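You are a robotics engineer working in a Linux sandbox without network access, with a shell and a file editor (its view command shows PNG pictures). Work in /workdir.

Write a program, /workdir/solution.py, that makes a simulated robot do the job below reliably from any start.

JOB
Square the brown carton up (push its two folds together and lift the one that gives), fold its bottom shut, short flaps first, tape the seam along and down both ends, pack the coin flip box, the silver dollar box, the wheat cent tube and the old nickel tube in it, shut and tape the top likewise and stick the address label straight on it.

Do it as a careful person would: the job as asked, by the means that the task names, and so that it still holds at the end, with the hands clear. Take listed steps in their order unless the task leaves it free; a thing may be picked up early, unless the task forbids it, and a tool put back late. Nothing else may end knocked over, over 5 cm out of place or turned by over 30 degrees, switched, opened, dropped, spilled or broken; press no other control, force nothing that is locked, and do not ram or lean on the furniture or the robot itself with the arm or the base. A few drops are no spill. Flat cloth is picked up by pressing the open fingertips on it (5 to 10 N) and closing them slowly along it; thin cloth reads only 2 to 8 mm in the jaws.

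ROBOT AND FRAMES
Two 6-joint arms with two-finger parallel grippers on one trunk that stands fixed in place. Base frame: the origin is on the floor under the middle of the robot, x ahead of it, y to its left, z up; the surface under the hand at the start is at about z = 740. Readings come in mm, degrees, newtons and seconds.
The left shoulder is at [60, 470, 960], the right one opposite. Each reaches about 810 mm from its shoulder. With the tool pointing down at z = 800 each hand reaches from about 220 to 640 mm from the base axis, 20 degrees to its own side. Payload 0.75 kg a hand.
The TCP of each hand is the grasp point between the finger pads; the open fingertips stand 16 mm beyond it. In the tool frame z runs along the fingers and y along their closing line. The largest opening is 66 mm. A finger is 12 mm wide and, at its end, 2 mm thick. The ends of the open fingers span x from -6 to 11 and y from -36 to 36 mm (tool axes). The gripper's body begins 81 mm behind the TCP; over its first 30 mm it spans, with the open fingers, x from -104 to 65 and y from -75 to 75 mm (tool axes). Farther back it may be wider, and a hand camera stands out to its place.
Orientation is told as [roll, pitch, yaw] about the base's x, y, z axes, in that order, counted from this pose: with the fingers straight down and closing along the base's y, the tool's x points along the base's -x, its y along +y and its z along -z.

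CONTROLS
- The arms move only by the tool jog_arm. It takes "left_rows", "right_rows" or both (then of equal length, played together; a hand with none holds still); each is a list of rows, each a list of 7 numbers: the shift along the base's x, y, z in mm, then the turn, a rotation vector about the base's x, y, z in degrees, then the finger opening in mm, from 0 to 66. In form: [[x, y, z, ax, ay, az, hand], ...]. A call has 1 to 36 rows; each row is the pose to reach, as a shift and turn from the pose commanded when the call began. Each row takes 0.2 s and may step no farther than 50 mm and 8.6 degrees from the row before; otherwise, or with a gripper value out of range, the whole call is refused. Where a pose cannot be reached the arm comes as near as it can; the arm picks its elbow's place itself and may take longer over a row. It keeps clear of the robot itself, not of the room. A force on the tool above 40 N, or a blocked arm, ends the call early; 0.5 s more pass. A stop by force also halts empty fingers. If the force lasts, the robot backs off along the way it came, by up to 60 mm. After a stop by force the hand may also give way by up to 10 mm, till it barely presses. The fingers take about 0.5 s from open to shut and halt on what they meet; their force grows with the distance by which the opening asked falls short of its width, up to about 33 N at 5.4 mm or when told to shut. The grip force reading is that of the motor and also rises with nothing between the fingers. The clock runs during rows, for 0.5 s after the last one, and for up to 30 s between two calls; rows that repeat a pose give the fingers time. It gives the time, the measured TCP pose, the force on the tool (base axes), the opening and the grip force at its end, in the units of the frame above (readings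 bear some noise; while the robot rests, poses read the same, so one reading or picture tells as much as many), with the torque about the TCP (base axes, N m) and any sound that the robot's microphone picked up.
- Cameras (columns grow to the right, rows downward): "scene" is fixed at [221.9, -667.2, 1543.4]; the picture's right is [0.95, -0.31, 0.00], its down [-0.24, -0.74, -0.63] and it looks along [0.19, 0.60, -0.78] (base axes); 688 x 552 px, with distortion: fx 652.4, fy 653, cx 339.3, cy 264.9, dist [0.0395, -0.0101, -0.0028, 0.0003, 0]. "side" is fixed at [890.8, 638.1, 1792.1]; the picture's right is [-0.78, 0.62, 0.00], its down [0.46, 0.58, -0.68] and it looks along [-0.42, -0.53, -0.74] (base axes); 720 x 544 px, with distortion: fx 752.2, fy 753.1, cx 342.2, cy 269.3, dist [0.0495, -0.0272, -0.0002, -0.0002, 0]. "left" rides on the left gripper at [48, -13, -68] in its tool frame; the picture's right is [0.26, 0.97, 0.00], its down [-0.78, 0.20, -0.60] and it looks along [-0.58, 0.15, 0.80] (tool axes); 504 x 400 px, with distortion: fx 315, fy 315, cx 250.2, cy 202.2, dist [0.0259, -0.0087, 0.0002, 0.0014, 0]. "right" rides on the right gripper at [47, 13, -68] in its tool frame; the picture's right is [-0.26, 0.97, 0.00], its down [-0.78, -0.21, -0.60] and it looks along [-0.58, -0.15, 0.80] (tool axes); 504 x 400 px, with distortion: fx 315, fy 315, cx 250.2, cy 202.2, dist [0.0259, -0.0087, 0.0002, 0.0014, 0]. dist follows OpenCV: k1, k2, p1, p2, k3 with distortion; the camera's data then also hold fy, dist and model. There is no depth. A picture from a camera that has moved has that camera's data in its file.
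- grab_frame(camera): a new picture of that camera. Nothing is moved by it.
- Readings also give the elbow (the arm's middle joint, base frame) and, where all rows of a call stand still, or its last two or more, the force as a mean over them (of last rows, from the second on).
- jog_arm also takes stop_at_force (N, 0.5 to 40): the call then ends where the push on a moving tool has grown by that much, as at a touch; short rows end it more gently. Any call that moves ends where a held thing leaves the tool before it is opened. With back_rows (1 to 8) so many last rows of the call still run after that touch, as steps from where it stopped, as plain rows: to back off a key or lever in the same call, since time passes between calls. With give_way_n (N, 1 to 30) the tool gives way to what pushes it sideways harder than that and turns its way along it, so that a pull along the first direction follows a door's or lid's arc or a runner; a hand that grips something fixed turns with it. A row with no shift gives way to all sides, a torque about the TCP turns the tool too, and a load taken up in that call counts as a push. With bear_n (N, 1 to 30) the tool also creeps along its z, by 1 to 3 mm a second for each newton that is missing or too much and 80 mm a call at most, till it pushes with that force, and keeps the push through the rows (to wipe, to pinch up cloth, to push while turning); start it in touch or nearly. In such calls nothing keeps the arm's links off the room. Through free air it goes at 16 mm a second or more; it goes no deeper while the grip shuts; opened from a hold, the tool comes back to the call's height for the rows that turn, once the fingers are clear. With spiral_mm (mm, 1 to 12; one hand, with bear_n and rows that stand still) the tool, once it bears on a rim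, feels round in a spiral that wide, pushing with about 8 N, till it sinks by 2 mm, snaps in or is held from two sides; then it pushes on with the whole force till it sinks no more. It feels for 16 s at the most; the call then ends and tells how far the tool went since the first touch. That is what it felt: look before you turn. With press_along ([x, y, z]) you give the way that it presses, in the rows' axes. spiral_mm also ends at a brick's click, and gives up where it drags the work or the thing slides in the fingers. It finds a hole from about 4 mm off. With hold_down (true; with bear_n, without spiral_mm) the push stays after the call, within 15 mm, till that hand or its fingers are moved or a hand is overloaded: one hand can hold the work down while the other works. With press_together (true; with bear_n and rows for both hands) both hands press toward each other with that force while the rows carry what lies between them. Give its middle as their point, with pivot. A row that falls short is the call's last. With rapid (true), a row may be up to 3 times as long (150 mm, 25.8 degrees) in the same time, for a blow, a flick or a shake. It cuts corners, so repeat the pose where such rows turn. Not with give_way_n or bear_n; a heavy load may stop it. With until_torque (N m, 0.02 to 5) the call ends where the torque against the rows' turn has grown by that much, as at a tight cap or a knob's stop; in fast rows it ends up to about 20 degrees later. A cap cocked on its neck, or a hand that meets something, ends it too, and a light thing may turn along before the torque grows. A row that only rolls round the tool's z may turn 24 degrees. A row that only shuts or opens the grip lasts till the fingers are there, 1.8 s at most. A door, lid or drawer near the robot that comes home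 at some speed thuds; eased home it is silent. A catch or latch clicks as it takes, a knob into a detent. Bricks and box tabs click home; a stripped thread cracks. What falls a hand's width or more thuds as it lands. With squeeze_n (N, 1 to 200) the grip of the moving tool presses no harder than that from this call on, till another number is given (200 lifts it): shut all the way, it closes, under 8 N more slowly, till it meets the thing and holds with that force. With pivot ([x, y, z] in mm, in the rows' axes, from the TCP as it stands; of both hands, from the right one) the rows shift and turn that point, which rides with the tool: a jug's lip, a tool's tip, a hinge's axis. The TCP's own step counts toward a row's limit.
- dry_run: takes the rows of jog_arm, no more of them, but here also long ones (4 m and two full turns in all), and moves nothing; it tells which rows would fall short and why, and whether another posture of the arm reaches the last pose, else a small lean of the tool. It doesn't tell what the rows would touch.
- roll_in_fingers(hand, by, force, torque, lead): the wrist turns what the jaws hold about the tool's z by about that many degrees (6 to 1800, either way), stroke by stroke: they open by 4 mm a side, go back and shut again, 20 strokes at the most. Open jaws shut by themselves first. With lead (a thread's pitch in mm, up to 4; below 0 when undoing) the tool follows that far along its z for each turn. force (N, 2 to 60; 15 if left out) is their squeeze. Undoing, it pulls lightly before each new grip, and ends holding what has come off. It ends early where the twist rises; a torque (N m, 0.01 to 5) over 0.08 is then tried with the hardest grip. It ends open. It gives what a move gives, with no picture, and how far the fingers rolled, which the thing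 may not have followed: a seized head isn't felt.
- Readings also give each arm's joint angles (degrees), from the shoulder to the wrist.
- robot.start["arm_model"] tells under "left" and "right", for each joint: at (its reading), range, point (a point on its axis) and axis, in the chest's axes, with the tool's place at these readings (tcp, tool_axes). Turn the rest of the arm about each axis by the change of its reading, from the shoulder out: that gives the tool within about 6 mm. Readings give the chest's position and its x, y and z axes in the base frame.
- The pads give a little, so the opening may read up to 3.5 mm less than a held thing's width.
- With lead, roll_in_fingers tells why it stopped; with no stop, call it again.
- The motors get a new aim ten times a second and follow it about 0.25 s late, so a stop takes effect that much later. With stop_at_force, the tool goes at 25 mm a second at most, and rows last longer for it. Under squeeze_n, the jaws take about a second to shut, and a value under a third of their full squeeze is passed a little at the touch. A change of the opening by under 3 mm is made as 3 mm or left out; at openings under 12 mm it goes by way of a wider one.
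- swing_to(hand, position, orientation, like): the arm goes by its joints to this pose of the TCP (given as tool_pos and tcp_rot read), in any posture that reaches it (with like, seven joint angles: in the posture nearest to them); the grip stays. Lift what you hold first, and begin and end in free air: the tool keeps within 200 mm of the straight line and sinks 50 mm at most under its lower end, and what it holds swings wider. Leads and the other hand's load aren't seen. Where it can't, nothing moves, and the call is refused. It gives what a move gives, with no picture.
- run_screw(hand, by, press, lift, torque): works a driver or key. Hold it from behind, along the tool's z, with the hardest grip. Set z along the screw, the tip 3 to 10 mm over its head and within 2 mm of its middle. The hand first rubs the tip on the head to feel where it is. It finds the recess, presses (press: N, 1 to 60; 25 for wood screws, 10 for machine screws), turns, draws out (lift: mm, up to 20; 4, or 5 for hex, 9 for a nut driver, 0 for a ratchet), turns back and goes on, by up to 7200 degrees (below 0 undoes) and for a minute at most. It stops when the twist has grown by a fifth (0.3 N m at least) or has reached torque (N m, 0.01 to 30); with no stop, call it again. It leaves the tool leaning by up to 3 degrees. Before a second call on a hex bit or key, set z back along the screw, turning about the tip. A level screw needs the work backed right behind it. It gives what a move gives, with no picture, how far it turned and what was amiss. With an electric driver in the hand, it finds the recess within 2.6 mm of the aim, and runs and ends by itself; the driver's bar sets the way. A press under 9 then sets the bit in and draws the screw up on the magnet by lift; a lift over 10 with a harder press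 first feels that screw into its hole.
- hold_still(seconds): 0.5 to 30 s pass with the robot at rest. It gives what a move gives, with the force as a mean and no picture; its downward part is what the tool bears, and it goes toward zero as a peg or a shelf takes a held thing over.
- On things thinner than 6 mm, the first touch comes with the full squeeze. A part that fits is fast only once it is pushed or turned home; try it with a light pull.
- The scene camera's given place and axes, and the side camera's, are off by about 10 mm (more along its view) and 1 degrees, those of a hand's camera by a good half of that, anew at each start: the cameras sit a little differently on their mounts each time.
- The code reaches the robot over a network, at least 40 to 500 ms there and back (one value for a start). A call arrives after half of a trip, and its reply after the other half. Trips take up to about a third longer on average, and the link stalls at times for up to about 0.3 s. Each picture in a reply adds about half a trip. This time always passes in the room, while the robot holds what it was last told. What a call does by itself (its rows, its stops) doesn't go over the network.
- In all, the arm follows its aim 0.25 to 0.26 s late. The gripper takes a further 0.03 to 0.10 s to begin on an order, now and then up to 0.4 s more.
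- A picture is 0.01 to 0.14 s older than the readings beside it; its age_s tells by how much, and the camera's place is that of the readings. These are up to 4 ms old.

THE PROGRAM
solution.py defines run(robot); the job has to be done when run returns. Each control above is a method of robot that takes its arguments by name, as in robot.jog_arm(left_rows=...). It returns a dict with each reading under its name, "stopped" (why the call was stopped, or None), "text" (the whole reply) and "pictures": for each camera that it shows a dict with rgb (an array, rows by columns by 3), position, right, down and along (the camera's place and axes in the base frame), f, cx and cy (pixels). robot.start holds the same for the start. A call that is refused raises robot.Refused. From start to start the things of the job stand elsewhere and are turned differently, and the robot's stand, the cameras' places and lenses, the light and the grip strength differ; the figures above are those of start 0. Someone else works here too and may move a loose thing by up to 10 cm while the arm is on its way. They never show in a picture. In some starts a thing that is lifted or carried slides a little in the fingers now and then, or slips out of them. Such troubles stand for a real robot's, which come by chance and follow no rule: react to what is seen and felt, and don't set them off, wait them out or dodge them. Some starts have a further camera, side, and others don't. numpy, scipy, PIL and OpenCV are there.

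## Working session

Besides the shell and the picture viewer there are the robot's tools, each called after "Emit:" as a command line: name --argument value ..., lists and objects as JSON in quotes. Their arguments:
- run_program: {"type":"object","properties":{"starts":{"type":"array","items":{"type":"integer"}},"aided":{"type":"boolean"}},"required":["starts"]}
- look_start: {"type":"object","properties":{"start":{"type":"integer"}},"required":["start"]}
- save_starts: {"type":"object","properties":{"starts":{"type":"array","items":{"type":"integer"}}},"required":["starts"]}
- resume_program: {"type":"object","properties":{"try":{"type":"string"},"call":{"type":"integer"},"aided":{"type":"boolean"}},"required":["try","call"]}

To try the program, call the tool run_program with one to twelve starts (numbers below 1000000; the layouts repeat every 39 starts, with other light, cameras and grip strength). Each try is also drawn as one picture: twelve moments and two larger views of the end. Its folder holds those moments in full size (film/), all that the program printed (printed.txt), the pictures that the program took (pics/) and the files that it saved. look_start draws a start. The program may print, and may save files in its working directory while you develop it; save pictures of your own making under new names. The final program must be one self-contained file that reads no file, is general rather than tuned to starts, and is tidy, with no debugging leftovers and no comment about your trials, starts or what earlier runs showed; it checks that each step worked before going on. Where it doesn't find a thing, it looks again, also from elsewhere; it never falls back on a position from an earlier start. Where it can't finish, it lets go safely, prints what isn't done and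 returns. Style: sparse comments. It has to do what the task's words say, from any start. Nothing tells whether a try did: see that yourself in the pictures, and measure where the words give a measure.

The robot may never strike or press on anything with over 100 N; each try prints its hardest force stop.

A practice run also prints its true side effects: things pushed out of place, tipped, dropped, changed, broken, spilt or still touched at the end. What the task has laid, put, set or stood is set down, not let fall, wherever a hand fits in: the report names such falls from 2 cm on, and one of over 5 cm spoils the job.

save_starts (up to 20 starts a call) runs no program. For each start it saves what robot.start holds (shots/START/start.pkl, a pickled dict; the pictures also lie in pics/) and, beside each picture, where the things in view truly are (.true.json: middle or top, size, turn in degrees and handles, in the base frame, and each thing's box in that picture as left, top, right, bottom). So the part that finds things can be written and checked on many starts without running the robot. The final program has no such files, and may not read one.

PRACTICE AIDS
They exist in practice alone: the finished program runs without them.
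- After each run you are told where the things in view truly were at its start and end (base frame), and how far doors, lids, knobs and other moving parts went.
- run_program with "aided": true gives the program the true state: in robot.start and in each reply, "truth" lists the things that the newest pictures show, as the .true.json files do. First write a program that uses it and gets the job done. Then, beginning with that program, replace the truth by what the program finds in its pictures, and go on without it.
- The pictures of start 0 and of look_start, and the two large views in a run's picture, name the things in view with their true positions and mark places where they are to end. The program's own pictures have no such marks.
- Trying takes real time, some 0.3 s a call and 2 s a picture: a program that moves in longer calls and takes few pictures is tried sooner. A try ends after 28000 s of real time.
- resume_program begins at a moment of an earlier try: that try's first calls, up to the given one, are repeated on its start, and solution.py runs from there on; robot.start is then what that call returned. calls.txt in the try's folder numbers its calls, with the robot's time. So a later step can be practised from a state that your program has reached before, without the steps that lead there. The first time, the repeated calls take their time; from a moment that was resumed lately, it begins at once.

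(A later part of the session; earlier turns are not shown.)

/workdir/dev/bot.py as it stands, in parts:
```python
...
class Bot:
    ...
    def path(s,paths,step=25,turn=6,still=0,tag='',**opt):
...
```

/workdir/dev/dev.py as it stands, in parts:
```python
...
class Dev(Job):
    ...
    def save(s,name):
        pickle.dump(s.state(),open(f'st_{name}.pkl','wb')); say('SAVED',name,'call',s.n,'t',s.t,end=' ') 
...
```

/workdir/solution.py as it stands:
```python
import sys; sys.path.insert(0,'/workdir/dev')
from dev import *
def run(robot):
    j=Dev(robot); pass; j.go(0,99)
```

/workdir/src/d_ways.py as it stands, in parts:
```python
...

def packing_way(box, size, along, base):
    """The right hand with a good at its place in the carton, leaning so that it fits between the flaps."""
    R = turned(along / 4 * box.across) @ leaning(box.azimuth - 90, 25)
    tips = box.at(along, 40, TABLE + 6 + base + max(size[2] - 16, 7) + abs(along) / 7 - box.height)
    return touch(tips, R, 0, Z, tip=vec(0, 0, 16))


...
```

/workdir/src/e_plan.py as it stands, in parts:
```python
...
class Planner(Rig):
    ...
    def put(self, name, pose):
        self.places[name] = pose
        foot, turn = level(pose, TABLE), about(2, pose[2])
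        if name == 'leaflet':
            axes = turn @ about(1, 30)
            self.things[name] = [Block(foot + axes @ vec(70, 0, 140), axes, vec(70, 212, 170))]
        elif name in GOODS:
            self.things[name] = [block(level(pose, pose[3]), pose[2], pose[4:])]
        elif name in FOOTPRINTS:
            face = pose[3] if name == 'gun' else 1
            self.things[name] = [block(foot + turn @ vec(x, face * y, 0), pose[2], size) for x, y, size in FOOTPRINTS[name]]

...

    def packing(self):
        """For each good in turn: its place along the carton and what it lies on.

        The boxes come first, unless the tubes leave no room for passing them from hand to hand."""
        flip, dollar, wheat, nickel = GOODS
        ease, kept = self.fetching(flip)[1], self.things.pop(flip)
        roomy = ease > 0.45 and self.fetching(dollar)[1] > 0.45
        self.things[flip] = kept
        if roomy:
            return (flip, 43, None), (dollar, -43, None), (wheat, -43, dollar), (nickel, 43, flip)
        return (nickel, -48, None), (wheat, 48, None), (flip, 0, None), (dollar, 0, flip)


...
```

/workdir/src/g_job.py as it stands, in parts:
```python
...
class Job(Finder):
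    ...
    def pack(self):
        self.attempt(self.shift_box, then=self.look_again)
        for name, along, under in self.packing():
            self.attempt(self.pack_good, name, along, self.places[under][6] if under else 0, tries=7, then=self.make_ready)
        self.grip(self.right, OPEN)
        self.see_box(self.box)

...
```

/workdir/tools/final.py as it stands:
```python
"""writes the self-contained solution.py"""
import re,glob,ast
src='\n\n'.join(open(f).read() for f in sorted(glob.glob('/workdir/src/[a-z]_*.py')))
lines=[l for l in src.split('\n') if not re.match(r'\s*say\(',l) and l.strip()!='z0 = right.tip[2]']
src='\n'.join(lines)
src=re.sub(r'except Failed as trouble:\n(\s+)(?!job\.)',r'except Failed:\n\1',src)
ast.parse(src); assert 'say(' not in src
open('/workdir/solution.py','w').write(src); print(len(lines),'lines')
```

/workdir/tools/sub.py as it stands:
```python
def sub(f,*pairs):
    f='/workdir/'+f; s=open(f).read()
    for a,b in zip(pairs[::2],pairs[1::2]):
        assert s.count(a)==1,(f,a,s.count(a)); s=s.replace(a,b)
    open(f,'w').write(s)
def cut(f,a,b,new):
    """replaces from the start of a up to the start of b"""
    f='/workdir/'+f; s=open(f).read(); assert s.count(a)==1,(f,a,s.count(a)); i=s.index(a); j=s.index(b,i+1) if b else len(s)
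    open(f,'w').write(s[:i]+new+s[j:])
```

```bash
cd /workdir && cat src/c_fit.py
```

```text
# ---------------------------------------------------------------- shapes

# Dots are points on edges with the edge's direction, plates a corner and two sides, spots points by colour.
Part = namedtuple('Part', 'dots plates spots', defaults=(np.zeros((0, 3, 3)), {}))


def line(*corners, pitch=12):
    dots = []
    for a, b in zip(np.array(corners, float), corners[1:]):
        n = max(2, round(norm(b - a) / pitch))
        dots += [(a + (k + 0.5) / n * (b - a), unit(b - a)) for k in range(n)]
    return np.array(dots)


def outline(x, y, z, pitch=12):
    return line(*[(x[i], y[j], z) for i, j in ((0, 0), (1, 0), (1, 1), (0, 1), (0, 0))], pitch=pitch)


def circle(centre, radius, count):
    return np.array([(centre + radius * heading(a), heading(a + 90)) for a in np.arange(count) * 360 / count])


def lattice(*ranges):
    return np.stack(np.meshgrid(*ranges, indexing='ij'), -1).reshape(-1, len(ranges)).astype(float)


def cuboid(x, y, z, pitch=10):
    low, high = np.transpose([x, y, z]).astype(float)
    sides = np.diag(high - low)
    plates = [(corner, s * sides[i - 1], s * sides[i - 2]) for i in range(3) for corner, s in ((low, 1), (high, -1))]
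    uprights = [line((a, b, z[0]), (a, b, z[1]), pitch=pitch) for a in x for b in y]
    return Part(np.vstack([outline(x, y, h, pitch) for h in z] + uprights), np.array(plates))


def lying(part, height=TABLE):
    """The shape of a part that rests on something; its pose is x, y, azimuth and, if given, height."""
    return lambda pose: [(part, np.c_[pose[:, :2], pose[:, 3] if pose.shape[1] > 3 else np.full(len(pose), height)],
                          about(2, pose[:, 2]))]


def evidence(views, shape, poses, blur, rough=False):
    """For each pose and each dot or spot of a shape: the support summed over the views, and how many see it."""
    points, ways, plates, colours = [], [], [], []
    for part, p, R in shape(poses):
        dots = part.dots[::4 if rough else 1]
        turn = np.swapaxes(R, 1, 2)
        points.append(p[:, None] + dots[:, 0] @ turn)
        ways.append(dots[:, 1] @ turn)
        plates.append(part.plates @ turn[:, None] + vec(1, 0, 0)[:, None] * p[:, None, None])
        colours += [(name, p[:, None] + spots @ turn) for name, spots in part.spots.items()]
    points = np.concatenate(points + [spots for _, spots in colours], 1, dtype=np.float32)
    ways, plates = np.concatenate(ways, 1, dtype=np.float32), np.concatenate(plates, 1, dtype=np.float32)
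    opaque = plates.shape[1] and not rough
    if opaque:
        normal = unit(np.cross(plates[:, :, 1], plates[:, :, 2]))
        gauge = np.concatenate([plates[:, :, 1:] / norm(plates[:, :, 1:])[..., None] ** 2, normal[:, :, None]], 2)
        origin = (gauge @ plates[:, :, 0, :, None])
        a, b, h = np.moveaxis(gauge @ np.swapaxes(points, 1, 2)[:, None] - origin, 2, 0)
    support, seen = np.zeros((2,) + points.shape[:2], np.float32)
    n = ways.shape[1]
    for view in views:
        rows, columns = view.pixels(points)
        shown = view.clear[rows, columns]
        if not shown.any():
            continue
        if opaque:
            ea, eb, eh = np.moveaxis(gauge @ view.eye.astype(np.float32)[:, None] - origin, 2, 0)
            t = h / (h - eh + 1e-6)
            shown = shown * ~((t > 0) & (t < 1) & (abs(h) > 2.2) & (abs(a + t * (ea - a) - 0.5) < 0.51)
                              & (abs(b + t * (eb - b) - 0.5) < 0.51)).any(1)
        d = ways @ (view.axes @ view.K.T).astype(np.float32)
        angle = np.arctan2(d[..., 1] - rows[:, :n] * d[..., 2], d[..., 0] - columns[:, :n] * d[..., 2])
        bins = np.rint(angle * View.BINS / np.pi).astype(int) % View.BINS
        rows, columns = rows >> (blur >= 2), columns >> (blur >= 2)
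        values, first = [view.edges(blur)[bins, rows[:, :n], columns[:, :n]]], n
        for name, spots in colours:
            span = slice(first, first + spots.shape[1])
            values.append(view.colour(name, blur)[rows[:, span], columns[:, span]])
            first = span.stop
        support += np.hstack(values) * shown
        seen += shown
    return support, seen


def scores(views, shape, poses, blur, rough=False):
    chunks = np.array_split(poses, len(poses) // (4000 if rough else 150) + 1)
    return np.concatenate([evidence(views, shape, chunk, blur, rough)[0].sum(1) for chunk in chunks])


def refine(views, shape, pose, spread, blurs=(4, 2, 2, 1, 1, 1, 1)):
    """Climbs to the pose near the given one that the views support best."""
    chance = np.random.default_rng(0)
    mean = pose
    for i, blur in enumerate(blurs):
        steps = chance.normal(size=(120, len(pose))) * (chance.random((120, len(pose))) < 0.6)
        tried = np.vstack([pose, mean, pose + steps * spread * 0.65 ** i])
        score = scores(views, shape, tried, blur)
        order = np.argsort(-score)
        pose, mean = tried[order[0]], tried[order[:6]].mean(0)
    return pose, score.max()


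Found = namedtuple('Found', 'pose score match')


def search(views, shape, grid, spread, keep=3):
    """The best pose of a shape, from the most promising ones of a grid; match is its mean support."""
    score, found = scores(views, shape, grid, 4, rough=True), []
    for _ in range(keep):
        seed = grid[score.argmax()]
        found.append(refine(views, shape, seed, vec(*spread)))
        score[(abs(grid - seed) <= 3 * vec(*spread)).all(1)] = -np.inf
    pose, total = max(found, key=lambda f: f[1])
    support, seen = evidence(views, shape, pose[None], 1)
    return Found(pose, total, support.sum() / max(seen.sum(), seen.size / 2))


def coloured(part, **spots):
    return part._replace(spots={name: np.array(points, float) for name, points in spots.items()})


def flat_carton():
    def at(u, v):
        return u, v, min(12.5, 12.5 + (u + 35) * 0.035)
    edges = [line(at(-185, v), at(-35, v), at(185, v)) for v in (-123, -48, 48, 123)]
    edges += [line(at(u, -123), at(u, 123)) for u in (-184, 184)]
    edges += [line(at(u, 52 * s), at(u, 123 * s), pitch=8) for u in (-38, -32) for s in (-1, 1)]
    return Part(np.vstack(edges))


def tape_gun():
    """Its origin is the middle of the handle, x runs to the roll and z along the roll's axis."""
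    handle = cuboid((-55, 73), (-10, 10), (-14, 14))
    hub = vec(128, 24, 25)
    rims = [circle(hub, 55, 28), circle(hub, 38, 24), circle(ROLLER + 25 * Z, 11, 6)]
    return coloured(handle._replace(dots=np.vstack([handle.dots] + rims)),
                    red=np.vstack([lattice(range(-45, 70, 12), [0], [14]), circle(hub, 26, 8)[:, 0]]),
                    orange=circle(hub, 47, 10)[:, 0], black=[ROLLER + 25 * Z])


def overturned_gun():
    """The gun with its side plate up, which covers most of the roll."""
    handle, hub = cuboid((-52, 52), (-10, 10), (-14, 14)), vec(128, -24, 25)
    plate = line(*[(x, y, 28) for x, y in ((52, 12), (51, -40), (152, -42), (231, 26), (224, 36), (52, 12))])
    return coloured(handle._replace(dots=np.vstack([handle.dots, plate, circle(hub, 55, 28)[16:26], circle(hub, 38, 24)[15:22]])),
                    red=np.vstack([lattice(range(-40, 45, 12), [0], [14]), circle(hub, 29, 16)[11:14, 0]]),
                    orange=circle(hub, 47, 16)[10:15, 0], plain=lattice((110, 140, 170), (-15, 5), [28]))


def gun_head():
    """The roll, the roller and the tape between them."""
    hub, edges = vec(128, 24, 0), []
    for side in (-24 * Z, 24 * Z):
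        edges += [circle(hub + side, 55, 36)[24:], circle(ROLLER + side, 13.5, 12),
                  line(vec(177, 49, 0) + side, vec(221, -38, 0) + side, pitch=10)]
    edges += [line(rim - 24 * Z, rim + 24 * Z, pitch=5) for rim in (ROLLER + 13.5 * heading(a) for a in (35, 215, 280))]
    tape = ROLLER + lattice(range(-52, 11, 4), [0], (-20, -7, 7, 20)) @ about(2, 35).T
    beside = ROLLER + np.vstack([lattice((17, 21, 25), [0], range(-21, 22, 6)),
                                 lattice(range(-12, 13, 4), [0], (-32, -28, 28, 32))]) @ about(2, 35).T
    return coloured(Part(np.vstack(edges)), orange=tape, plain=beside)


def gun_grip(pose):
    """The tool in the gun's axes, once the gun has slid along its handle and dipped in the fingers."""
    return Way(GUN_GRIP.p + pose[..., :1] * X, about(1, -pose[..., 1]) @ GUN_GRIP.R)


def held_gun(p, R):
    def shape(pose):
        grip = gun_grip(pose)
        axes = R @ np.swapaxes(grip.R, 1, 2)
        return [(GUN_HEAD, p - (axes @ grip.p[..., None])[..., 0], axes)]
    return shape


def label_feeder():
    """Its origin is under the middle of the label, x points into the feeder."""
    body = cuboid((-22, 85), (-60, 60), (0, 75), 20)
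    return coloured(body._replace(dots=np.vstack([body.dots, outline((-57, 57), (-38, 38), 75, 5)])),
                    white=lattice((-52, -25, 0, 25, 52), (-34, 34), [75]),
                    black=np.vstack([lattice((-20, 10, 40, 70), (-49, 49), [75]), lattice([70], (-20, 20), [75])]))


def parcel(size, **spots):
    """A cuboid good; the spots on its top are given as shares of its length and width."""
    x, y, z = size
    return coloured(cuboid((-x / 2, x / 2), (-y / 2, y / 2), (0, z), 7),
                    **{colour: lattice(along, across, [1]) * size for colour, (along, across) in spots.items()})


def faces(colour, size):
    """Sizes and parts of a good as it may lie, its usual way first; a tube has a coloured stripe and cap."""
    x, y, z = size
    if x > 3 * y:
        return [(size, parcel(size, **{colour: (np.linspace(-.4, .4, 12), [0])})),
                (size, parcel(size, white=(np.linspace(-.4, .25, 6), [0]), **{colour: ((.42, .46), (-.25, 0, .25))}))]
    spots = {colour: (np.linspace(-.4, .4, 4), (-.36, 0, .36))}
    return [(s, parcel(s, **spots)) for s in dict.fromkeys([(x, y, z), (x, z, y), (y, z, x)])]


def leaflet():
    def at(up, across):
        return up / 2, across, up * cos(30)
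    return coloured(Part(line(at(0, -210), at(0, 210), at(306, 210), at(306, -210), at(0, -210), pitch=25)),
                    white=[at(up, s) for up in (10, 80, 150, 220, 296) for s in (-202, 202)]
                    + [at(up, s) for up in (8, 298) for s in range(-160, 161, 80)])


def panel(half, length, sides=(-1, 1), end=True):
    """A piece of card that runs along z from a crease on the x axis."""
    edges = [line((s * half, 0, 0), (s * half, 0, length)) for s in sides]
    edges += [line((-half, 0, length), (half, 0, length))] * end
    return Part(np.vstack(edges), np.array([[(-half, 0, 0), (2 * half, 0, 0), (0, 0, length)]], float))


def taped_lid():
    edges = [line((-111, s, -30), (-111, s, 2), (111, s, 2), (111, s, -30), pitch=8) for s in (-24, 24)]
    return coloured(Part(np.vstack(edges), np.array([[(-110, -75, 0), (220, 0, 0), (0, 150, 0)]], float)),
                    orange=lattice(range(-90, 91, 30), (-16, 16), [2]))


def carton_parts(rim, axes, shear, angles, open_below):
    """Walls and flaps of the squared carton; rim is the middle of its upper creases. Without angles it is taped."""
    parts, across = [(LID, rim, axes)] * (angles is None), about(2, -shear)[..., 0]
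    for i, (offset, facing) in enumerate(((110 * X, 180 - shear), (-110 * X, -shear),
                                          (-75 * across, 180 + 0 * shear), (75 * across, 0 * shear))):
        p, R = rim + (axes @ offset[..., None])[..., 0], axes @ about(2, facing)
        down = R @ about(0, 180)
        wall, flap = PANELS[i // 2]
        parts += [(wall, p, down)] + [(flap, p + 96 * down[..., 2], down)] * open_below
        if angles is not None:
            parts.append((flap, p - R[..., 2] * (4 if i < 2 else 0), R @ about(0, -angles[:, i])))
    return parts


def standing(height, taped):
    """The shape of the carton with its upper creases at a height; its pose is that of a Box."""
    return lambda pose: carton_parts(np.c_[pose[:, :2], np.full(len(pose), height)], about(2, pose[:, 2]),
                                     pose[:, 3], None if taped else pose[:, 4:], height > UPRIGHT)


def rolled(quarters):
    """The shape of the carton with its bottom taped, rolled away from the robot out of standing upside down."""
    def shape(pose):
        axes = about(2, pose[:, 2]) @ about(0, 90 * quarters)
        middle = np.c_[pose[:, :2], np.full(len(pose), TABLE + (86, 76)[quarters % 2])]
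        return carton_parts(middle + 85 * axes[..., 2], axes, np.full(len(pose), 90), None, True)
    return shape


def sleeve(pose):
    """The shape of the opened carton on its side; the pose is x, y and azimuth of the wall below, and the shear."""
    axes = about(2, pose[:, 2]) @ about(0, 90) @ about(2, 180)
    middle = np.c_[pose[:, :2], np.full(len(pose), TABLE + 2)] - 75 * (axes @ about(2, pose[:, 3]))[..., 0]
    return carton_parts(middle + 48 * axes[..., 2], axes, 180 - pose[:, 3], np.zeros((len(pose), 4)), True)


def wall_and_flap(half):
    wall = panel(half, 96, sides=[1])
    return wall._replace(dots=np.vstack([wall.dots, line((-half, 0, 0), (half, 0, 0))])), panel(half - 3, 75)


UPSIDE_DOWN, UPRIGHT = 912.0, 838.0  # heights of the upper creases
ROLLER = vec(233, -31.5, 0)
GUN_GRIP = Way(vec(53, 0, 0), leaning(0, 0, 180))  # the tool in the gun's axes
PANELS = wall_and_flap(75), wall_and_flap(110)
FLAT, LID, GUN, GUN_HEAD, FEEDER, LEAFLET = flat_carton(), taped_lid(), tape_gun(), gun_head(), label_feeder(), leaflet()
LABEL = coloured(Part(outline((-57, 57), (-38, 38), 0, 6)), white=lattice((-52, -25, 0, 25, 52), (-34, 34), [0]))
BOARD = coloured(Part(outline((-105, 105), (-80, 80), 8)), green=outline((-99, 99), (-74, 74), 8, 30)[:, 0])
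TABLE_EDGE = Part(line((0, -600, 0), (0, 300, 0), pitch=8))
GOODS = {'coin flip box': ('yellow', (70, 54, 40)), 'silver dollar box': ('purple', (54, 54, 26)),
         'wheat cent tube': ('red', (85, 28, 28)), 'old nickel tube': ('blue', (85, 28, 28))}
```

```bash
cd /workdir && cp -r src /tmp/src_bak10 && python3 - <<'E'
import sys; sys.path.insert(0,'tools')
from sub import *
cut('src/e_plan.py','\n    def packing(self):','\n\nFOOTPRINTS','')
sub('src/g_job.py',"""        for name, along, under in self.packing():
""","""        for name, along, under in PACKING:
""")
sub('src/d_ways.py',"""def packing_way(box""","""# Each good, its place along the carton and what it lies on: the short flaps need low things beneath them.
PACKING = (('old nickel tube', -48, None), ('wheat cent tube', 48, None), ('coin flip box', 0, None),
           ('silver dollar box', 0, 'coin flip box'))


def packing_way(box""")
E
tail -12 src/e_plan.py; python3 tools/final.py; grep -n "packing()" -r tools dev/dev.py; python3 -c "import solution"
```

```text
            yield self.handover_place(name, tilt)[1]

        direct = None, self.grasp(self.right, name, self.places[name])[1]
        if direct[1] >= 0.5:
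            return direct
        passed = cheapest((0, 12, 24, 36), parts, lambda tilt: tilt / 80)
        return direct if direct[1] >= max(passed[1], 0.05) else passed


FOOTPRINTS = {'gun': ((9, 0, (128, 24, 45)), (128, 24, (110, 72, 58)), (128, 24, (72, 110, 58)), (210, -15, (74, 62, 56))),
              'feeder': ((14, 0, (142, 120, 76)),), 'board': ((0, 0, (220, 170, 8)),),
              'carton': ((0, 0, (370, 246, 14)),)}
2411 lines
```

Emit:
run_program --starts '[162,163,164,165]'

```text
start 162: the program ran to its end; ended at 1547 s after 661 calls; force stops 0; side effects: none; picture: runs/114_start162/film.png
truly, at the start (base frame, mm): brown carton middle [470.0, -42.0, 742.0], turned -72.0 degrees; coin flip box middle [482.0, 223.0, 768.0], turned -87.0 degrees; brown carton inside top [430.0, -55.0, 818.0], turned -72.0 degrees; silver dollar box middle [390.0, 219.0, 761.0], turned -87.0 degrees; wheat cent tube middle [432.0, 365.0, 762.0], turned -87.0 degrees; old nickel tube middle [435.0, 305.0, 762.0], turned -87.0 degrees; address label middle [595.0, 261.0, 815.0], turned -70.0 degrees; brown carton left bottom flap middle [380.0, -34.0, 748.0], turned to 0.0 degrees (shut 90.0, open 0.0); brown carton front bottom flap middle [388.0, -68.0, 742.0], turned to 0.0 degrees (shut 90.0, open 0.0); brown carton left wall middle [459.0, -8.0, 748.0], turned to 2.0 degrees (shut 90.0, open 0.0); brown carton back bottom flap middle [434.0, -211.0, 751.0], turned to 0.0 degrees (shut 90.0, open 0.0); brown carton back wall middle [516.0, -184.0, 751.0], turned to 178.0 degrees (shut 90.0, open 0.0); goods board middle [435.0, 283.0, 744.0], turned -87.0 degrees; brown carton left top flap middle [537.0, 17.0, 748.0], turned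 to 0.0 degrees (shut 90.0, open 0.0); brown carton front top flap middle [552.0, -15.0, 742.0], turned to 0.0 degrees (shut 90.0, open 0.0); brown carton back top flap middle [598.0, -158.0, 751.0], turned to 0.0 degrees (shut 90.0, open 0.0)
truly, at the end (base frame, mm): brown carton middle [363.0, -202.0, 790.0], turned 118.0 degrees; address label middle [408.0, -172.0, 840.0], turned -151.0 degrees; red tape gun middle [492.0, -448.0, 769.0], turned -8.0 degrees; brown carton left top flap middle [464.0, -230.0, 834.0], turned to 90.0 degrees (shut 90.0, open 0.0); goods board middle [435.0, 283.0, 744.0], turned -87.0 degrees; brown carton left wall middle [482.0, -264.0, 790.0], turned to 89.0 degrees (shut 90.0, open 0.0); brown carton front top flap middle [397.0, -184.0, 838.0], turned to 90.3 degrees (shut 90.0, open 0.0); label feeder middle [620.0, 270.0, 777.0], turned -70.0 degrees
truly, parts that move: brown carton left bottom flap turns from 90 (shut) to 0 (open) degrees: 0 at the start, -1.5 to 153 on the way, 89.7 at the end; brown carton front bottom flap turns from 90 (shut) to 0 (open) degrees: 0 at the start, -0.6 to 90.3 on the way, 90 at the end; brown carton left wall turns from 90 (shut) to 0 (open) degrees: 2 at the start, 2 to 135 on the way, 89 at the end; brown carton back bottom flap turns from 90 (shut) to 0 (open) degrees: 0 at the start, -1.8 to 90.3 on the way, 90 at the end; brown carton back wall turns from 90 (shut) to 0 (open) degrees: 178 at the start, 45 to 178 on the way, 91 at the end; brown carton left top flap turns from 90 (shut) to 0 (open) degrees: 0 at the start, -2.6 to 139.7 on the way, 90 at the end; brown carton front top flap turns from 90 (shut) to 0 (open) degrees: 0 at the start, 0 to 90.4 on the way, 90.3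 at the end; brown carton back top flap turns from 90 (shut) to 0 (open) degrees: 0 at the start, -2 to 90.3 on the way, 90.1 at the end

start 163: the program ran to its end; ended at 1247 s after 536 calls; force stops 0; side effects: none; picture: runs/114_start163/film.png
truly, at the start (base frame, mm): brown carton middle [435.0, -207.0, 742.0], turned -103.0 degrees; coin flip box middle [451.0, 150.0, 768.0], turned -10.0 degrees; brown carton inside top [394.0, -197.0, 818.0], turned -103.0 degrees; silver dollar box middle [436.0, 59.0, 761.0], turned -10.0 degrees; wheat cent tube middle [302.0, 132.0, 762.0], turned -10.0 degrees; old nickel tube middle [361.0, 121.0, 762.0], turned -10.0 degrees; address label middle [584.0, 40.0, 815.0], turned -69.0 degrees; goods board middle [383.0, 117.0, 744.0], turned -10.0 degrees; brown carton left bottom flap middle [363.0, -153.0, 748.0], turned to 0.0 degrees (shut 90.0, open 0.0); brown carton front bottom flap middle [351.0, -187.0, 742.0], turned to 0.0 degrees (shut 90.0, open 0.0); brown carton left wall middle [443.0, -172.0, 748.0], turned to 2.0 degrees (shut 90.0, open 0.0); brown carton back bottom flap middle [316.0, -332.0, 751.0], turned to 0.0 degrees (shut 90.0, open 0.0); brown carton back wall middle [400.0, -352.0, 751.0], turned to 178.0 degrees (shut 90.0, open 0.0); brown carton left top flap middle [523.0, -192.0, 748.0], turned to 0.0 degrees (shut 90.0, open 0.0); brown carton front top flap middle [519.0, -227.0, 742.0], turned to 0.0 degrees (shut 90.0, open 0.0); brown carton right wall middle [392.0, -387.0, 744.0], turned to 2.0 degrees (shut 90.0, open 0.0)
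truly, at the end (base frame, mm): brown carton middle [377.0, -217.0, 790.0], turned 122.0 degrees; address label middle [422.0, -192.0, 840.0], turned -148.0 degrees; red tape gun middle [419.0, -599.0, 769.0], turned 13.0 degrees; brown carton left top flap middle [481.0, -239.0, 834.0], turned to 90.0 degrees (shut 90.0, open 0.0); brown carton front top flap middle [409.0, -197.0, 838.0], turned to 90.3 degrees (shut 90.0, open 0.0); brown carton left wall middle [501.0, -271.0, 790.0], turned to 89.6 degrees (shut 90.0, open 0.0)
truly, parts that move: brown carton left bottom flap turns from 90 (shut) to 0 (open) degrees: 0 at the start, 0 to 154.8 on the way, 89.7 at the end; brown carton front bottom flap turns from 90 (shut) to 0 (open) degrees: 0 at the start, -2.2 to 90.4 on the way, 90 at the end; brown carton left wall turns from 90 (shut) to 0 (open) degrees: 2 at the start, 2 to 135 on the way, 89.6 at the end; brown carton back bottom flap turns from 90 (shut) to 0 (open) degrees: 0 at the start, -1.6 to 90.4 on the way, 90 at the end; brown carton back wall turns from 90 (shut) to 0 (open) degrees: 178 at the start, 45 to 178 on the way, 90.4 at the end; brown carton left top flap turns from 90 (shut) to 0 (open) degrees: 0 at the start, 0 to 139.7 on the way, 90 at the end; brown carton front top flap turns from 90 (shut) to 0 (open) degrees: 0 at the start, -1.7 to 90.5 on the way, 90.3 at the end; brown carton right wall turns from 90 (shut) to 0 (open) degrees: 2 at the start, 2 to 135 on the way, 89.6 at the end

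start 164: the program ran to its end; ended at 1560 s after 600 calls; force stops 0; side effects: none; picture: runs/114_start164/film.png
truly, at the start (base frame, mm): brown carton middle [461.0, -106.0, 742.0], turned -85.0 degrees; coin flip box middle [324.0, 237.0, 768.0], turned 81.0 degrees; brown carton inside top [419.0, -110.0, 818.0], turned -85.0 degrees; silver dollar box middle [415.0, 222.0, 761.0], turned 81.0 degrees; wheat cent tube middle [344.0, 88.0, 762.0], turned 81.0 degrees; old nickel tube middle [354.0, 147.0, 762.0], turned 81.0 degrees; address label middle [526.0, 208.0, 815.0], turned -99.0 degrees; brown carton left bottom flap middle [375.0, -79.0, 748.0], turned to 0.0 degrees (shut 90.0, open 0.0); brown carton front bottom flap middle [375.0, -114.0, 742.0], turned to 0.0 degrees (shut 90.0, open 0.0); brown carton left wall middle [457.0, -71.0, 748.0], turned to 2.0 degrees (shut 90.0, open 0.0); brown carton back bottom flap middle [389.0, -263.0, 751.0], turned to 0.0 degrees (shut 90.0, open 0.0); goods board middle [358.0, 168.0, 744.0], turned 81.0 degrees; brown carton back wall middle [475.0, -255.0, 751.0], turned to 178.0 degrees (shut 90.0, open 0.0); brown carton left top flap middle [539.0, -63.0, 748.0], turned to 0.0 degrees (shut 90.0, open 0.0); brown carton right bottom flap middle [396.0, -298.0, 744.0], turned to -0.0 degrees (shut 90.0, open 0.0); brown carton front top flap middle [547.0, -98.0, 742.0], turned to 0.0 degrees (shut 90.0, open 0.0)
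truly, at the end (base frame, mm): brown carton middle [373.0, -208.0, 790.0], turned 126.0 degrees; address label middle [416.0, -174.0, 840.0], turned -144.0 degrees; red tape gun middle [474.0, -479.0, 769.0], turned 7.0 degrees; brown carton left top flap middle [478.0, -222.0, 834.0], turned to 90.0 degrees (shut 90.0, open 0.0); brown carton front top flap middle [404.0, -186.0, 838.0], turned to 90.3 degrees (shut 90.0, open 0.0); brown carton left wall middle [501.0, -253.0, 790.0], turned to 89.4 degrees (shut 90.0, open 0.0); label feeder middle [551.0, 203.0, 777.0], turned -99.0 degrees
truly, parts that move: brown carton left bottom flap turns from 90 (shut) to 0 (open) degrees: 0 at the start, -2.8 to 156.7 on the way, 89.7 at the end; brown carton front bottom flap turns from 90 (shut) to 0 (open) degrees: 0 at the start, -0.7 to 90.3 on the way, 90 at the end; brown carton left wall turns from 90 (shut) to 0 (open) degrees: 2 at the start, 2 to 135 on the way, 89.4 at the end; brown carton back bottom flap turns from 90 (shut) to 0 (open) degrees: 0 at the start, -2.2 to 90.3 on the way, 90 at the end; brown carton back wall turns from 90 (shut) to 0 (open) degrees: 178 at the start, 45 to 178 on the way, 90.6 at the end; brown carton left top flap turns from 90 (shut) to 0 (open) degrees: 0 at the start, -2.7 to 139.7 on the way, 90 at the end; brown carton right bottom flap turns from 90 (shut) to 0 (open) degrees: -0 at the start, -0.3 to 156.4 on the way, 89.7 at the end; brown carton front top flap turns from 90 (shut) to 0 (open) degrees: 0 at the start, -0.7 to 90.4 on the way, 90.3 at the end

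start 165: the program ran to its end; ended at 1190 s after 511 calls; force stops 0; side effects: none; picture: runs/114_start165/film.png
truly, at the start (base frame, mm): brown carton middle [420.0, -157.0, 742.0], turned -93.0 degrees; coin flip box middle [422.0, 107.0, 768.0], turned 2.0 degrees; brown carton inside top [378.0, -155.0, 818.0], turned -93.0 degrees; silver dollar box middle [425.0, 15.0, 761.0], turned 2.0 degrees; wheat cent tube middle [279.0, 59.0, 762.0], turned 2.0 degrees; old nickel tube middle [339.0, 61.0, 762.0], turned 2.0 degrees; address label middle [566.0, 143.0, 815.0], turned -105.0 degrees; brown carton left bottom flap middle [339.0, -118.0, 748.0], turned to 0.0 degrees (shut 90.0, open 0.0); brown carton front bottom flap middle [334.0, -153.0, 742.0], turned to 0.0 degrees (shut 90.0, open 0.0); goods board middle [361.0, 61.0, 744.0], turned 2.0 degrees; brown carton left wall middle [421.0, -122.0, 748.0], turned to 2.0 degrees (shut 90.0, open 0.0); brown carton back bottom flap middle [327.0, -303.0, 751.0], turned to 0.0 degrees (shut 90.0, open 0.0); brown carton left top flap middle [504.0, -126.0, 748.0], turned to 0.0 degrees (shut 90.0, open 0.0); brown carton right bottom flap middle [329.0, -338.0, 744.0], turned to -0.0 degrees (shut 90.0, open 0.0); brown carton back wall middle [413.0, -307.0, 751.0], turned to 178.0 degrees (shut 90.0, open 0.0); brown carton front top flap middle [506.0, -161.0, 742.0], turned to 0.0 degrees (shut 90.0, open 0.0)
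truly, at the end (base frame, mm): brown carton middle [378.0, -218.0, 790.0], turned 120.0 degrees; address label middle [423.0, -190.0, 840.0], turned -149.0 degrees; red tape gun middle [457.0, -489.0, 769.0], turned 9.0 degrees; brown carton left top flap middle [481.0, -242.0, 834.0], turned to 90.2 degrees (shut 90.0, open 0.0); brown carton front top flap middle [411.0, -199.0, 838.0], turned to 90.3 degrees (shut 90.0, open 0.0); brown carton left wall middle [501.0, -275.0, 790.0], turned to 89.6 degrees (shut 90.0, open 0.0); brown carton back top flap middle [477.0, -159.0, 838.0], turned to 90.2 degrees (shut 90.0, open 0.0)
truly, parts that move: brown carton left bottom flap turns from 90 (shut) to 0 (open) degrees: 0 at the start, -2.4 to 153.4 on the way, 89.7 at the end; brown carton front bottom flap turns from 90 (shut) to 0 (open) degrees: 0 at the start, -3.1 to 90.4 on the way, 90.1 at the end; brown carton left wall turns from 90 (shut) to 0 (open) degrees: 2 at the start, 2 to 135 on the way, 89.6 at the end; brown carton back bottom flap turns from 90 (shut) to 0 (open) degrees: 0 at the start, -1.7 to 90.4 on the way, 90 at the end; brown carton left top flap turns from 90 (shut) to 0 (open) degrees: 0 at the start, -2.6 to 139.7 on the way, 90.2 at the end; brown carton right bottom flap turns from 90 (shut) to 0 (open) degrees: -0 at the start, -0 to 157.8 on the way, 89.8 at the end; brown carton back wall turns from 90 (shut) to 0 (open) degrees: 178 at the start, 45 to 178 on the way, 90.4 at the end; brown carton front top flap turns from 90 (shut) to 0 (open) degrees: 0 at the start, -0.7 to 90.7 on the way, 90.3 at the end
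```

```bash
cd /workdir; cp solution.py /tmp/solution_114.py; for d in runs/114_*; do echo $d; cat $d/printed.txt; ls $d | tr '\n' ' '; done; ls -la --time-style=full-iso runs/114_start162 | head
```

```text
runs/114_start162
calls.txt film film.png pics printed.txt solution.py runs/114_start163
calls.txt film film.png pics printed.txt solution.py runs/114_start164
calls.txt film film.png pics printed.txt solution.py runs/114_start165
calls.txt film film.png pics printed.txt solution.py total 1512
drwxr-xr-x   4 agent agent    4096 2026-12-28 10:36:45.879843147 +0000 .
drwxr-xr-x 162 agent agent    4096 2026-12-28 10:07:00.315923335 +0000 ..
-rw-r--r--   1 agent agent   13897 1970-01-01 00:00:00.000000000 +0000 calls.txt
drwxr-xr-x   2 agent agent    4096 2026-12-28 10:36:45.659843157 +0000 film
-rw-r--r--   1 agent agent 1373419 1970-01-01 00:00:00.000000000 +0000 film.png
drwxr-xr-x   2 agent agent   20480 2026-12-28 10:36:07.500598607 +0000 pics
-rw-r--r--   1 agent agent       0 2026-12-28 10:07:00.667923319 +0000 printed.txt
-rw-r--r--   1 agent agent  119181 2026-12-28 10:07:00.324350826 +0000 solution.py
```

View /workdir/runs/114_start162/film.png

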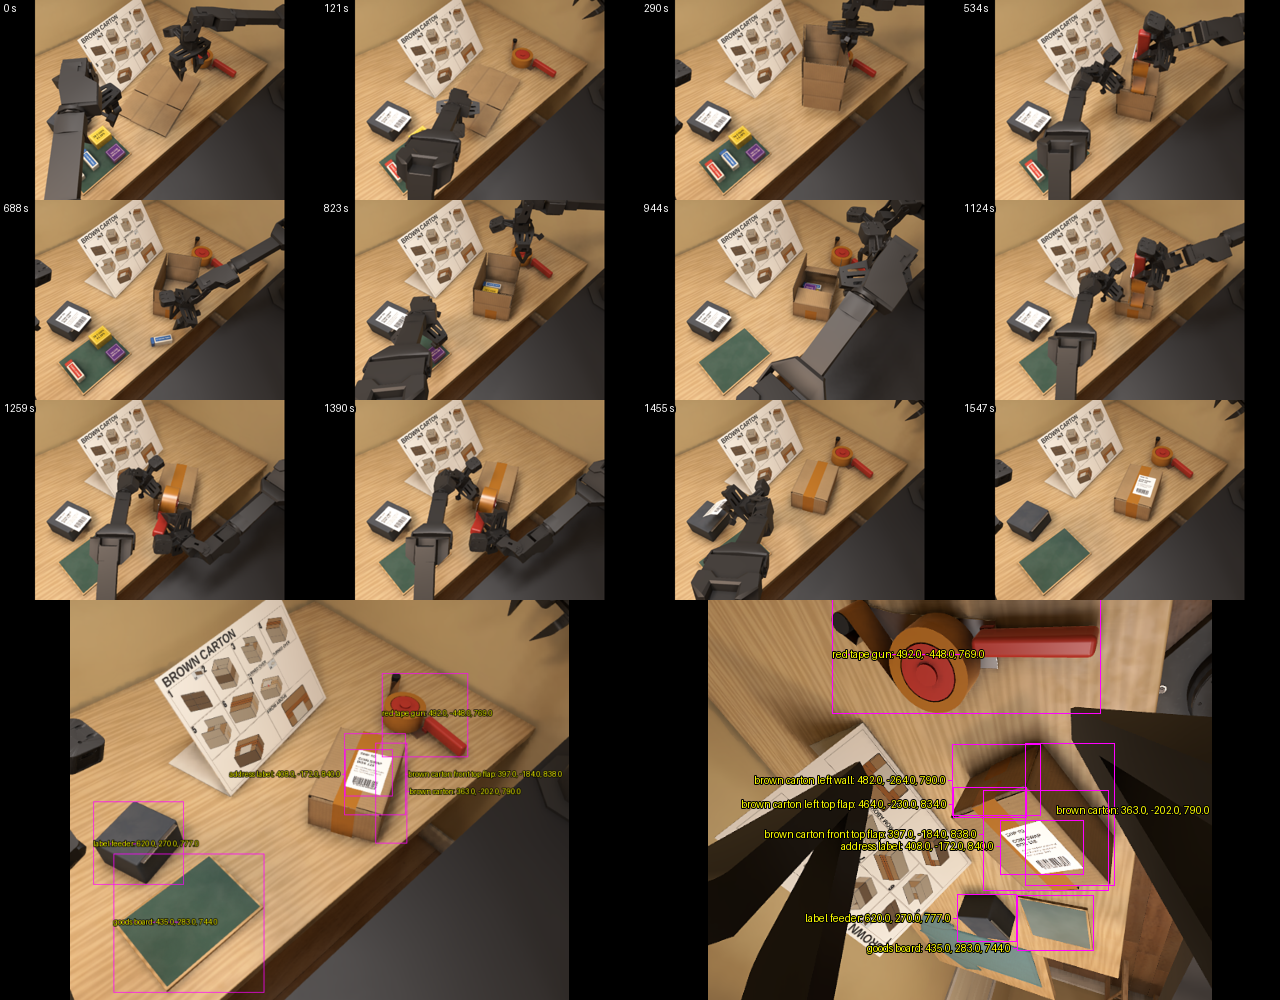

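```bash
cd /workdir && ls runs/114_start163/film; cat > tools/ends.py <<'E'
"""ends.py RUN: the last film frames of each start, side by side -> v/a.jpg"""
import sys,glob
from PIL import Image, ImageDraw
ds=sorted(glob.glob(f'/workdir/runs/{sys.argv[1]}_start*'))
tiles=[]
for d in ds:
    im=Image.open(d+'/film.png').convert('RGB'); W,H=im.size
    t=im.crop((960,400,1280,600))
    fs=sorted(glob.glob(d+'/film/*'))
    t=Image.open(fs[-1]).convert('RGB') if fs else t
    t.thumbnail((520,420)); ImageDraw.Draw(t).text((4,4),d.split('start')[-1],fill=(255,255,0)); tiles.append(t)
n=min(3,len(tiles)); r=(len(tiles)+n-1)//n
out=Image.new('RGB',(520*n,420*r))
for i,t in enumerate(tiles): out.paste(t,(520*(i%n),420*(i//n)))
out.save('/workdir/v/a.jpg',quality=85)
E
python3 tools/ends.py 114
```

```text
00_0s.png
01_69s.png
02_204s.png
03_292s.png
04_497s.png
05_625s.png
06_738s.png
07_849s.png
08_1024s.png
09_1140s.png
10_1177s.png
11_1247s.png
```

View /workdir/v/a.jpg

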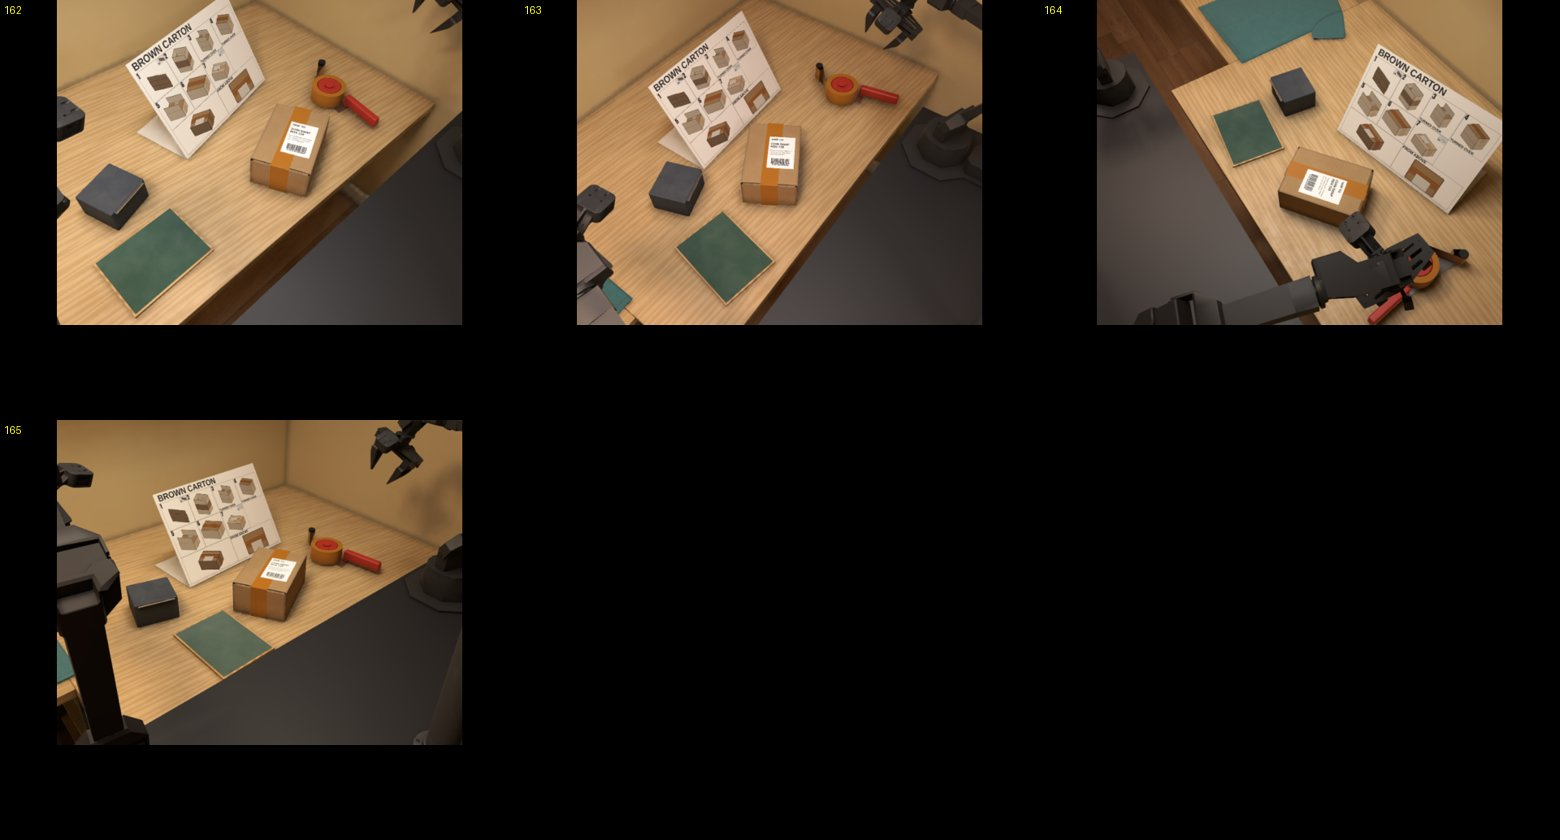

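```bash
cd /workdir && sed -n '/SAVED st_3/,$p' runs/113_start152/out.txt | cut -c1-330 | head -24; echo; sed -n '/SAVED st_3/,$p' runs/113_start154/out.txt | cut -c1-300 | head -24; echo;  sed -n '/SAVED st_3/,$p' runs/113_start161/out.txt | cut -c1-400 | head -12; cat dev/dev.py
```

```text
"""development harness: logging, saving and resuming"""
import sys,pickle,os,time,cv2,numpy as np
sys.path.insert(0,'/workdir/dev')
import sol
from sol import *
np.set_printoptions(precision=1,suppress=True,linewidth=170)
OUT=open('out.txt','a',buffering=1)
def say(*a,**k): print(*a,file=OUT,**k)
sol.say=say
def pack(v):
    d=dict(v.__dict__); d['cache']={}; d['rgb']=cv2.imencode('.png',v.rgb)[1]; d['arm']=v.arm and v.arm.name; d['postures']={a.name:x for a,x in v.postures.items()}; return d
def unpack(d,arms):
    v=View.__new__(View); v.__dict__.update(d); v.rgb=cv2.imdecode(d['rgb'],1); A={a.name:a for a in arms}; v.arm=A.get(d['arm']); v.postures={A[n]:x for n,x in d['postures'].items()}; v.cache={}; return v
class Dev(Job):
    n=0; t=0; truth={}; times={}
    def __init__(s,robot):
        super().__init__(robot); s.truth={}; s.shots=[]; s.cases=[]; s.note(robot.start)
    def note(s,r):
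        for t in r.get('truth') or []: s.truth[t['name']]=dict(t,n=s.n)
        s.t=r.get('t',s.t)
    def call(s,control,**k):
        s.n+=1
        t0,t1=time.time(),s.t
        try: r=super().call(control,**k)
        except Exception as e: say(f'#{s.n} EXC',control,e); s.n-=0; raise
        s.note(r); s.reply=r
        s.times[control]=s.times.get(control,0)+vec(1,time.time()-t0,s.t-t1,len(k.get('left_rows') or k.get('right_rows') or ())*.2)
        if 'left_tool_pos' in r: s.last={k:v for k,v in r.items() if k not in('pictures','truth')}
        for a in s.arms:
            if norm(vec(*r.get(a.name+'_contact_force',[0])))>29 and control!='grab_frame': say(f'#{s.n} F{a.name[0]}%.0f'%norm(vec(*r[a.name+'_contact_force'])),end=' ')
        if r.get('stopped'): say(f'#{s.n} STOP',r['stopped'][:150])
        x=[l for l in r.get('text','').split('\n') if l and not l.startswith(('left_','right_','t:','chest','left joints','right joints','stopped','stops so far','heard'))]
        if x and control!='grab_frame': say(f'#{s.n} TEXT',*[l[:200] for l in x])
        if s.watch and control!='grab_frame': s.peek(*[a for a in s.arms if a.name+'_rows' in k])
        return r
    def check(s,reply,arms):
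        with open('rests.pkl','ab') as f:
            for a in arms: pickle.dump(dict(n=s.n,arm=a.name,goal=a.goal,sense=a.sense,push=a.push,sent=a.sent,read=a.read,offset=a.offset,held=len(a.held),rows=reply.get('heard'),err=a.pose[0]-a.way.p),f)
        super().check(reply,arms)
    watch=()
    def peek(s,*arms):
        n=s.n; T={}
        for c in s.watch:
            r=s.call('grab_frame',camera=c); T.update({t['name']:t for t in r.get('truth') or []})
            cv2.imwrite(f'w_{n:04d}_{c}.jpg',r['pictures'][c]['rgb'][...,::-1])
        c=T.get('brown carton')
        say(f'#{n}',*[f"{a.name[0]} {a.pose[0]} w{a.opening:.1f} F{vec(*s.last[a.name+'_contact_force'])}" for a in arms],c and (c['centre'],c['yaw'],c['tilt']),' '.join(''.join(w[0] for w in k.split()[2:-1])+'%.0f'%t['now'] for k,t in T.items() if k.endswith(('flap','wall'))))
    def picture(s,name):
        v=super().picture(name); v.n=s.n; v.truth=s.reply.get('truth'); s.shots.append({'n':v.n}); f=open('shots.pkl','ab'); pickle.dump(pack(v),f); f.close(); return v
    def state(s): return {k:v for k,v in s.__dict__.items() if k not in('robot','shots','reply','views') and not callable(v)}
    def fresh(s,views): return {t['name']:t for v in views for t in v.truth or []}
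    def recognise(s,name,views,reach=None):
        t0=time.time(); seek=s.seek; got=[]; s.seek=lambda *a:got.append(seek(*a)) or got[0]
        try: ok=super().recognise(name,views,reach)
        finally: del s.seek
        f=got[0]; tr=true_pose(name,s.fresh(views)); e=''
        if tr is not None: e=f.pose[:len(tr)]-tr; e[2]=wrap(e[2],90 if 'dollar' in name else 180 if name in GOODS or name=='board' else 360)
        s.cases.append(('thing',name,[v.n for v in views],f,tr))
        say(f'#{s.n} {name}',f.pose,'m%.0f'%f.match,'err',e,'' if ok else 'MISSED'); return ok
    def see_box(s,expected,arms=None,**k):
        n=s.n
        try: V=super().see_box(expected,arms,**k)
        except Failed: say(f'#{s.n} box MISSED',sol.LAST.pose,'m%.0f'%sol.LAST.match,s.truth.get('brown carton')); raise
        finally: s.cases.append(('box',expected,[v['n'] for v in s.shots if v['n']>n],k))
        say(f'#{s.n} box',s.box.pose,'m%.0f'%sol.LAST.match,box_error(s.box,s.fresh(V))); return V
    def see_roll(s):
        n=s.n
        try: super().see_roll()
        finally: say(f'#{s.n} roll',s.quarters,s.box.pose,'m%.0f'%sol.LAST.match,box_error(s.box,{k:t for k,t in s.truth.items() if t['n']>n}))
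    def see_carton(s,**k):
        n=s.n; near=s.sleeve
        try: return super().see_carton(**k)
        finally:
            s.cases.append(('sleeve',near,[v['n'] for v in s.shots if v['n']>n])); T={k:t for k,t in s.truth.items() if t['n']>n}
            say(f'#{s.n} sleeve',s.sleeve,'true m%.0f'%sol.LAST.match,*[(T[k]['centre'],T[k]['yaw'],T[k]['tilt']) for k in T if k=='brown carton'],*[T[k]['now'] for k in T if k.endswith('wall')])
    def go(s,first=0,last=99):
        try:
            for i,(_,step) in enumerate(s.steps()):
                if first<=i<=last:
                    t0=time.time(); step(); s.save(str(i)); say(f'== {i} {step.__name__} done, real {time.time()-t0:.0f}')
        except Exception:
            import traceback; say(traceback.format_exc()[-700:])
        finally: s.dump(); say('doubts',s.doubts,'times',{k:np.round(v).tolist() for k,v in s.times.items()})
    def save(s,name):
        pickle.dump(s.state(),open(f'st_{name}.pkl','wb')); say('SAVED',name,'call',s.n,'t',s.t,end=' ') 
    def grip(s,arm,width,**k):
        r=super().grip(arm,width,**k)
        if width==0 and r>6: say(f'  grip {arm.name[0]} {r:.1f} {s.last[arm.name+"_finger_force"]}N',end=' ')
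        return r
    def see_gun(s):
        f=super().see_gun(); t=s.truth.get('red tape gun'); say('   true gun tilt',t and (t['tilt'],s.n-t['n'])); return f
    def run_tape(s,grip,first):
        s.tape_args=grip,first; s.save('t%d'%s.n); say()
        return super().run_tape(grip,first)
    def dump(s): pickle.dump((s.state(),s.shots),open('log.pkl','wb'))
def shots_of(run):
    if not os.path.exists(run+'/shots.pkl'): return pickle.load(open(run+'/log.pkl','rb'))[1]
    f=open(run+'/shots.pkl','rb'); shots=[]
    while f.peek(1): shots.append(pickle.load(f))
    return shots
def load(run,keep=lambda n:True):
    st,shots=pickle.load(open(run+'/log.pkl','rb')); j=Dev.__new__(Dev); j.__dict__.update(st)
    shots=shots_of(run)
    views=[unpack(d,j.arms) for d in shots if keep(d['n'])]
    for v in views: j.corrected(v)
    return j,views
class Fake:
    """stands in for the robot: goes where it is told"""
    Refused=RuntimeError
    def __init__(s,n): s.start=pickle.load(open(f'/workdir/shots/{n}/start.pkl','rb'))
def resume(robot,run,name):
    j=Dev.__new__(Dev); j.__dict__.update(pickle.load(open(f'/workdir/runs/{run}/st_{name}.pkl','rb'))); j.robot=robot; j.shots=[]; j.cases=[]; j.note(robot.start); j.reply=robot.start
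    for a in j.arms: a.take(robot.start); a.__dict__.setdefault('trim',np.zeros(6)); a.__dict__.setdefault('idle',True); a.__dict__.setdefault('in_step',True)
    return j
def true_flat(j):
    T={k:t for k,t in j.truth.items() if t['n']==j.n}
    if 'brown carton' in T: t=T['brown carton']; return vec(*t['centre'][:2],t['yaw'])
    t=T['brown carton back wall']; c=np.array(t['centre']); a=unit(level(np.array(t['pivot'])-c)); return vec(*(c-150*a)[:2],azimuth_of(a))

_search=sol.search
def search_(*a,**k): sol.LAST=_search(*a,**k); return sol.LAST
sol.search=search_
def true_pose(name,T):
    def tr(n,d=0,dyaw=0,key='centre'):
        if n in T: t=T[n]; return vec(*(np.reshape(t[key],-1)+d*heading(t['yaw']+dyaw))[:2],t['yaw']+dyaw)
    if name in GOODS: return np.r_[tr(name,0,90*('tube' in name)),T[name]['foot_top_z'][0]] if name in T else None
    return {'carton':lambda:tr('brown carton',75),'gun':lambda:tr('red tape gun',key='handles'),'feeder':lambda:tr('address label',0,90),'board':lambda:tr('goods board'),'leaflet':lambda:tr('carton leaflet',-95,90)}.get(name,lambda:None)()
def box_error(b,T):
    o={}
    for k,t in T.items():
        if k.endswith(('bottom' if b.height>UPRIGHT else 'top')+' flap'):
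            n=min(('left','right','near','far'),key=lambda n:norm(getattr(b,n).hinge-t['pivot'])); f=getattr(b,n); d=f.hinge-t['pivot']
            o[n]=f"{n[0]}{t['now']:.0f}({d@b.along:.0f},{d@b.across:.0f},{d[2]:.0f})"
    return 'true '+' '.join(o[n] for n in('left','right','near','far') if n in o)
```

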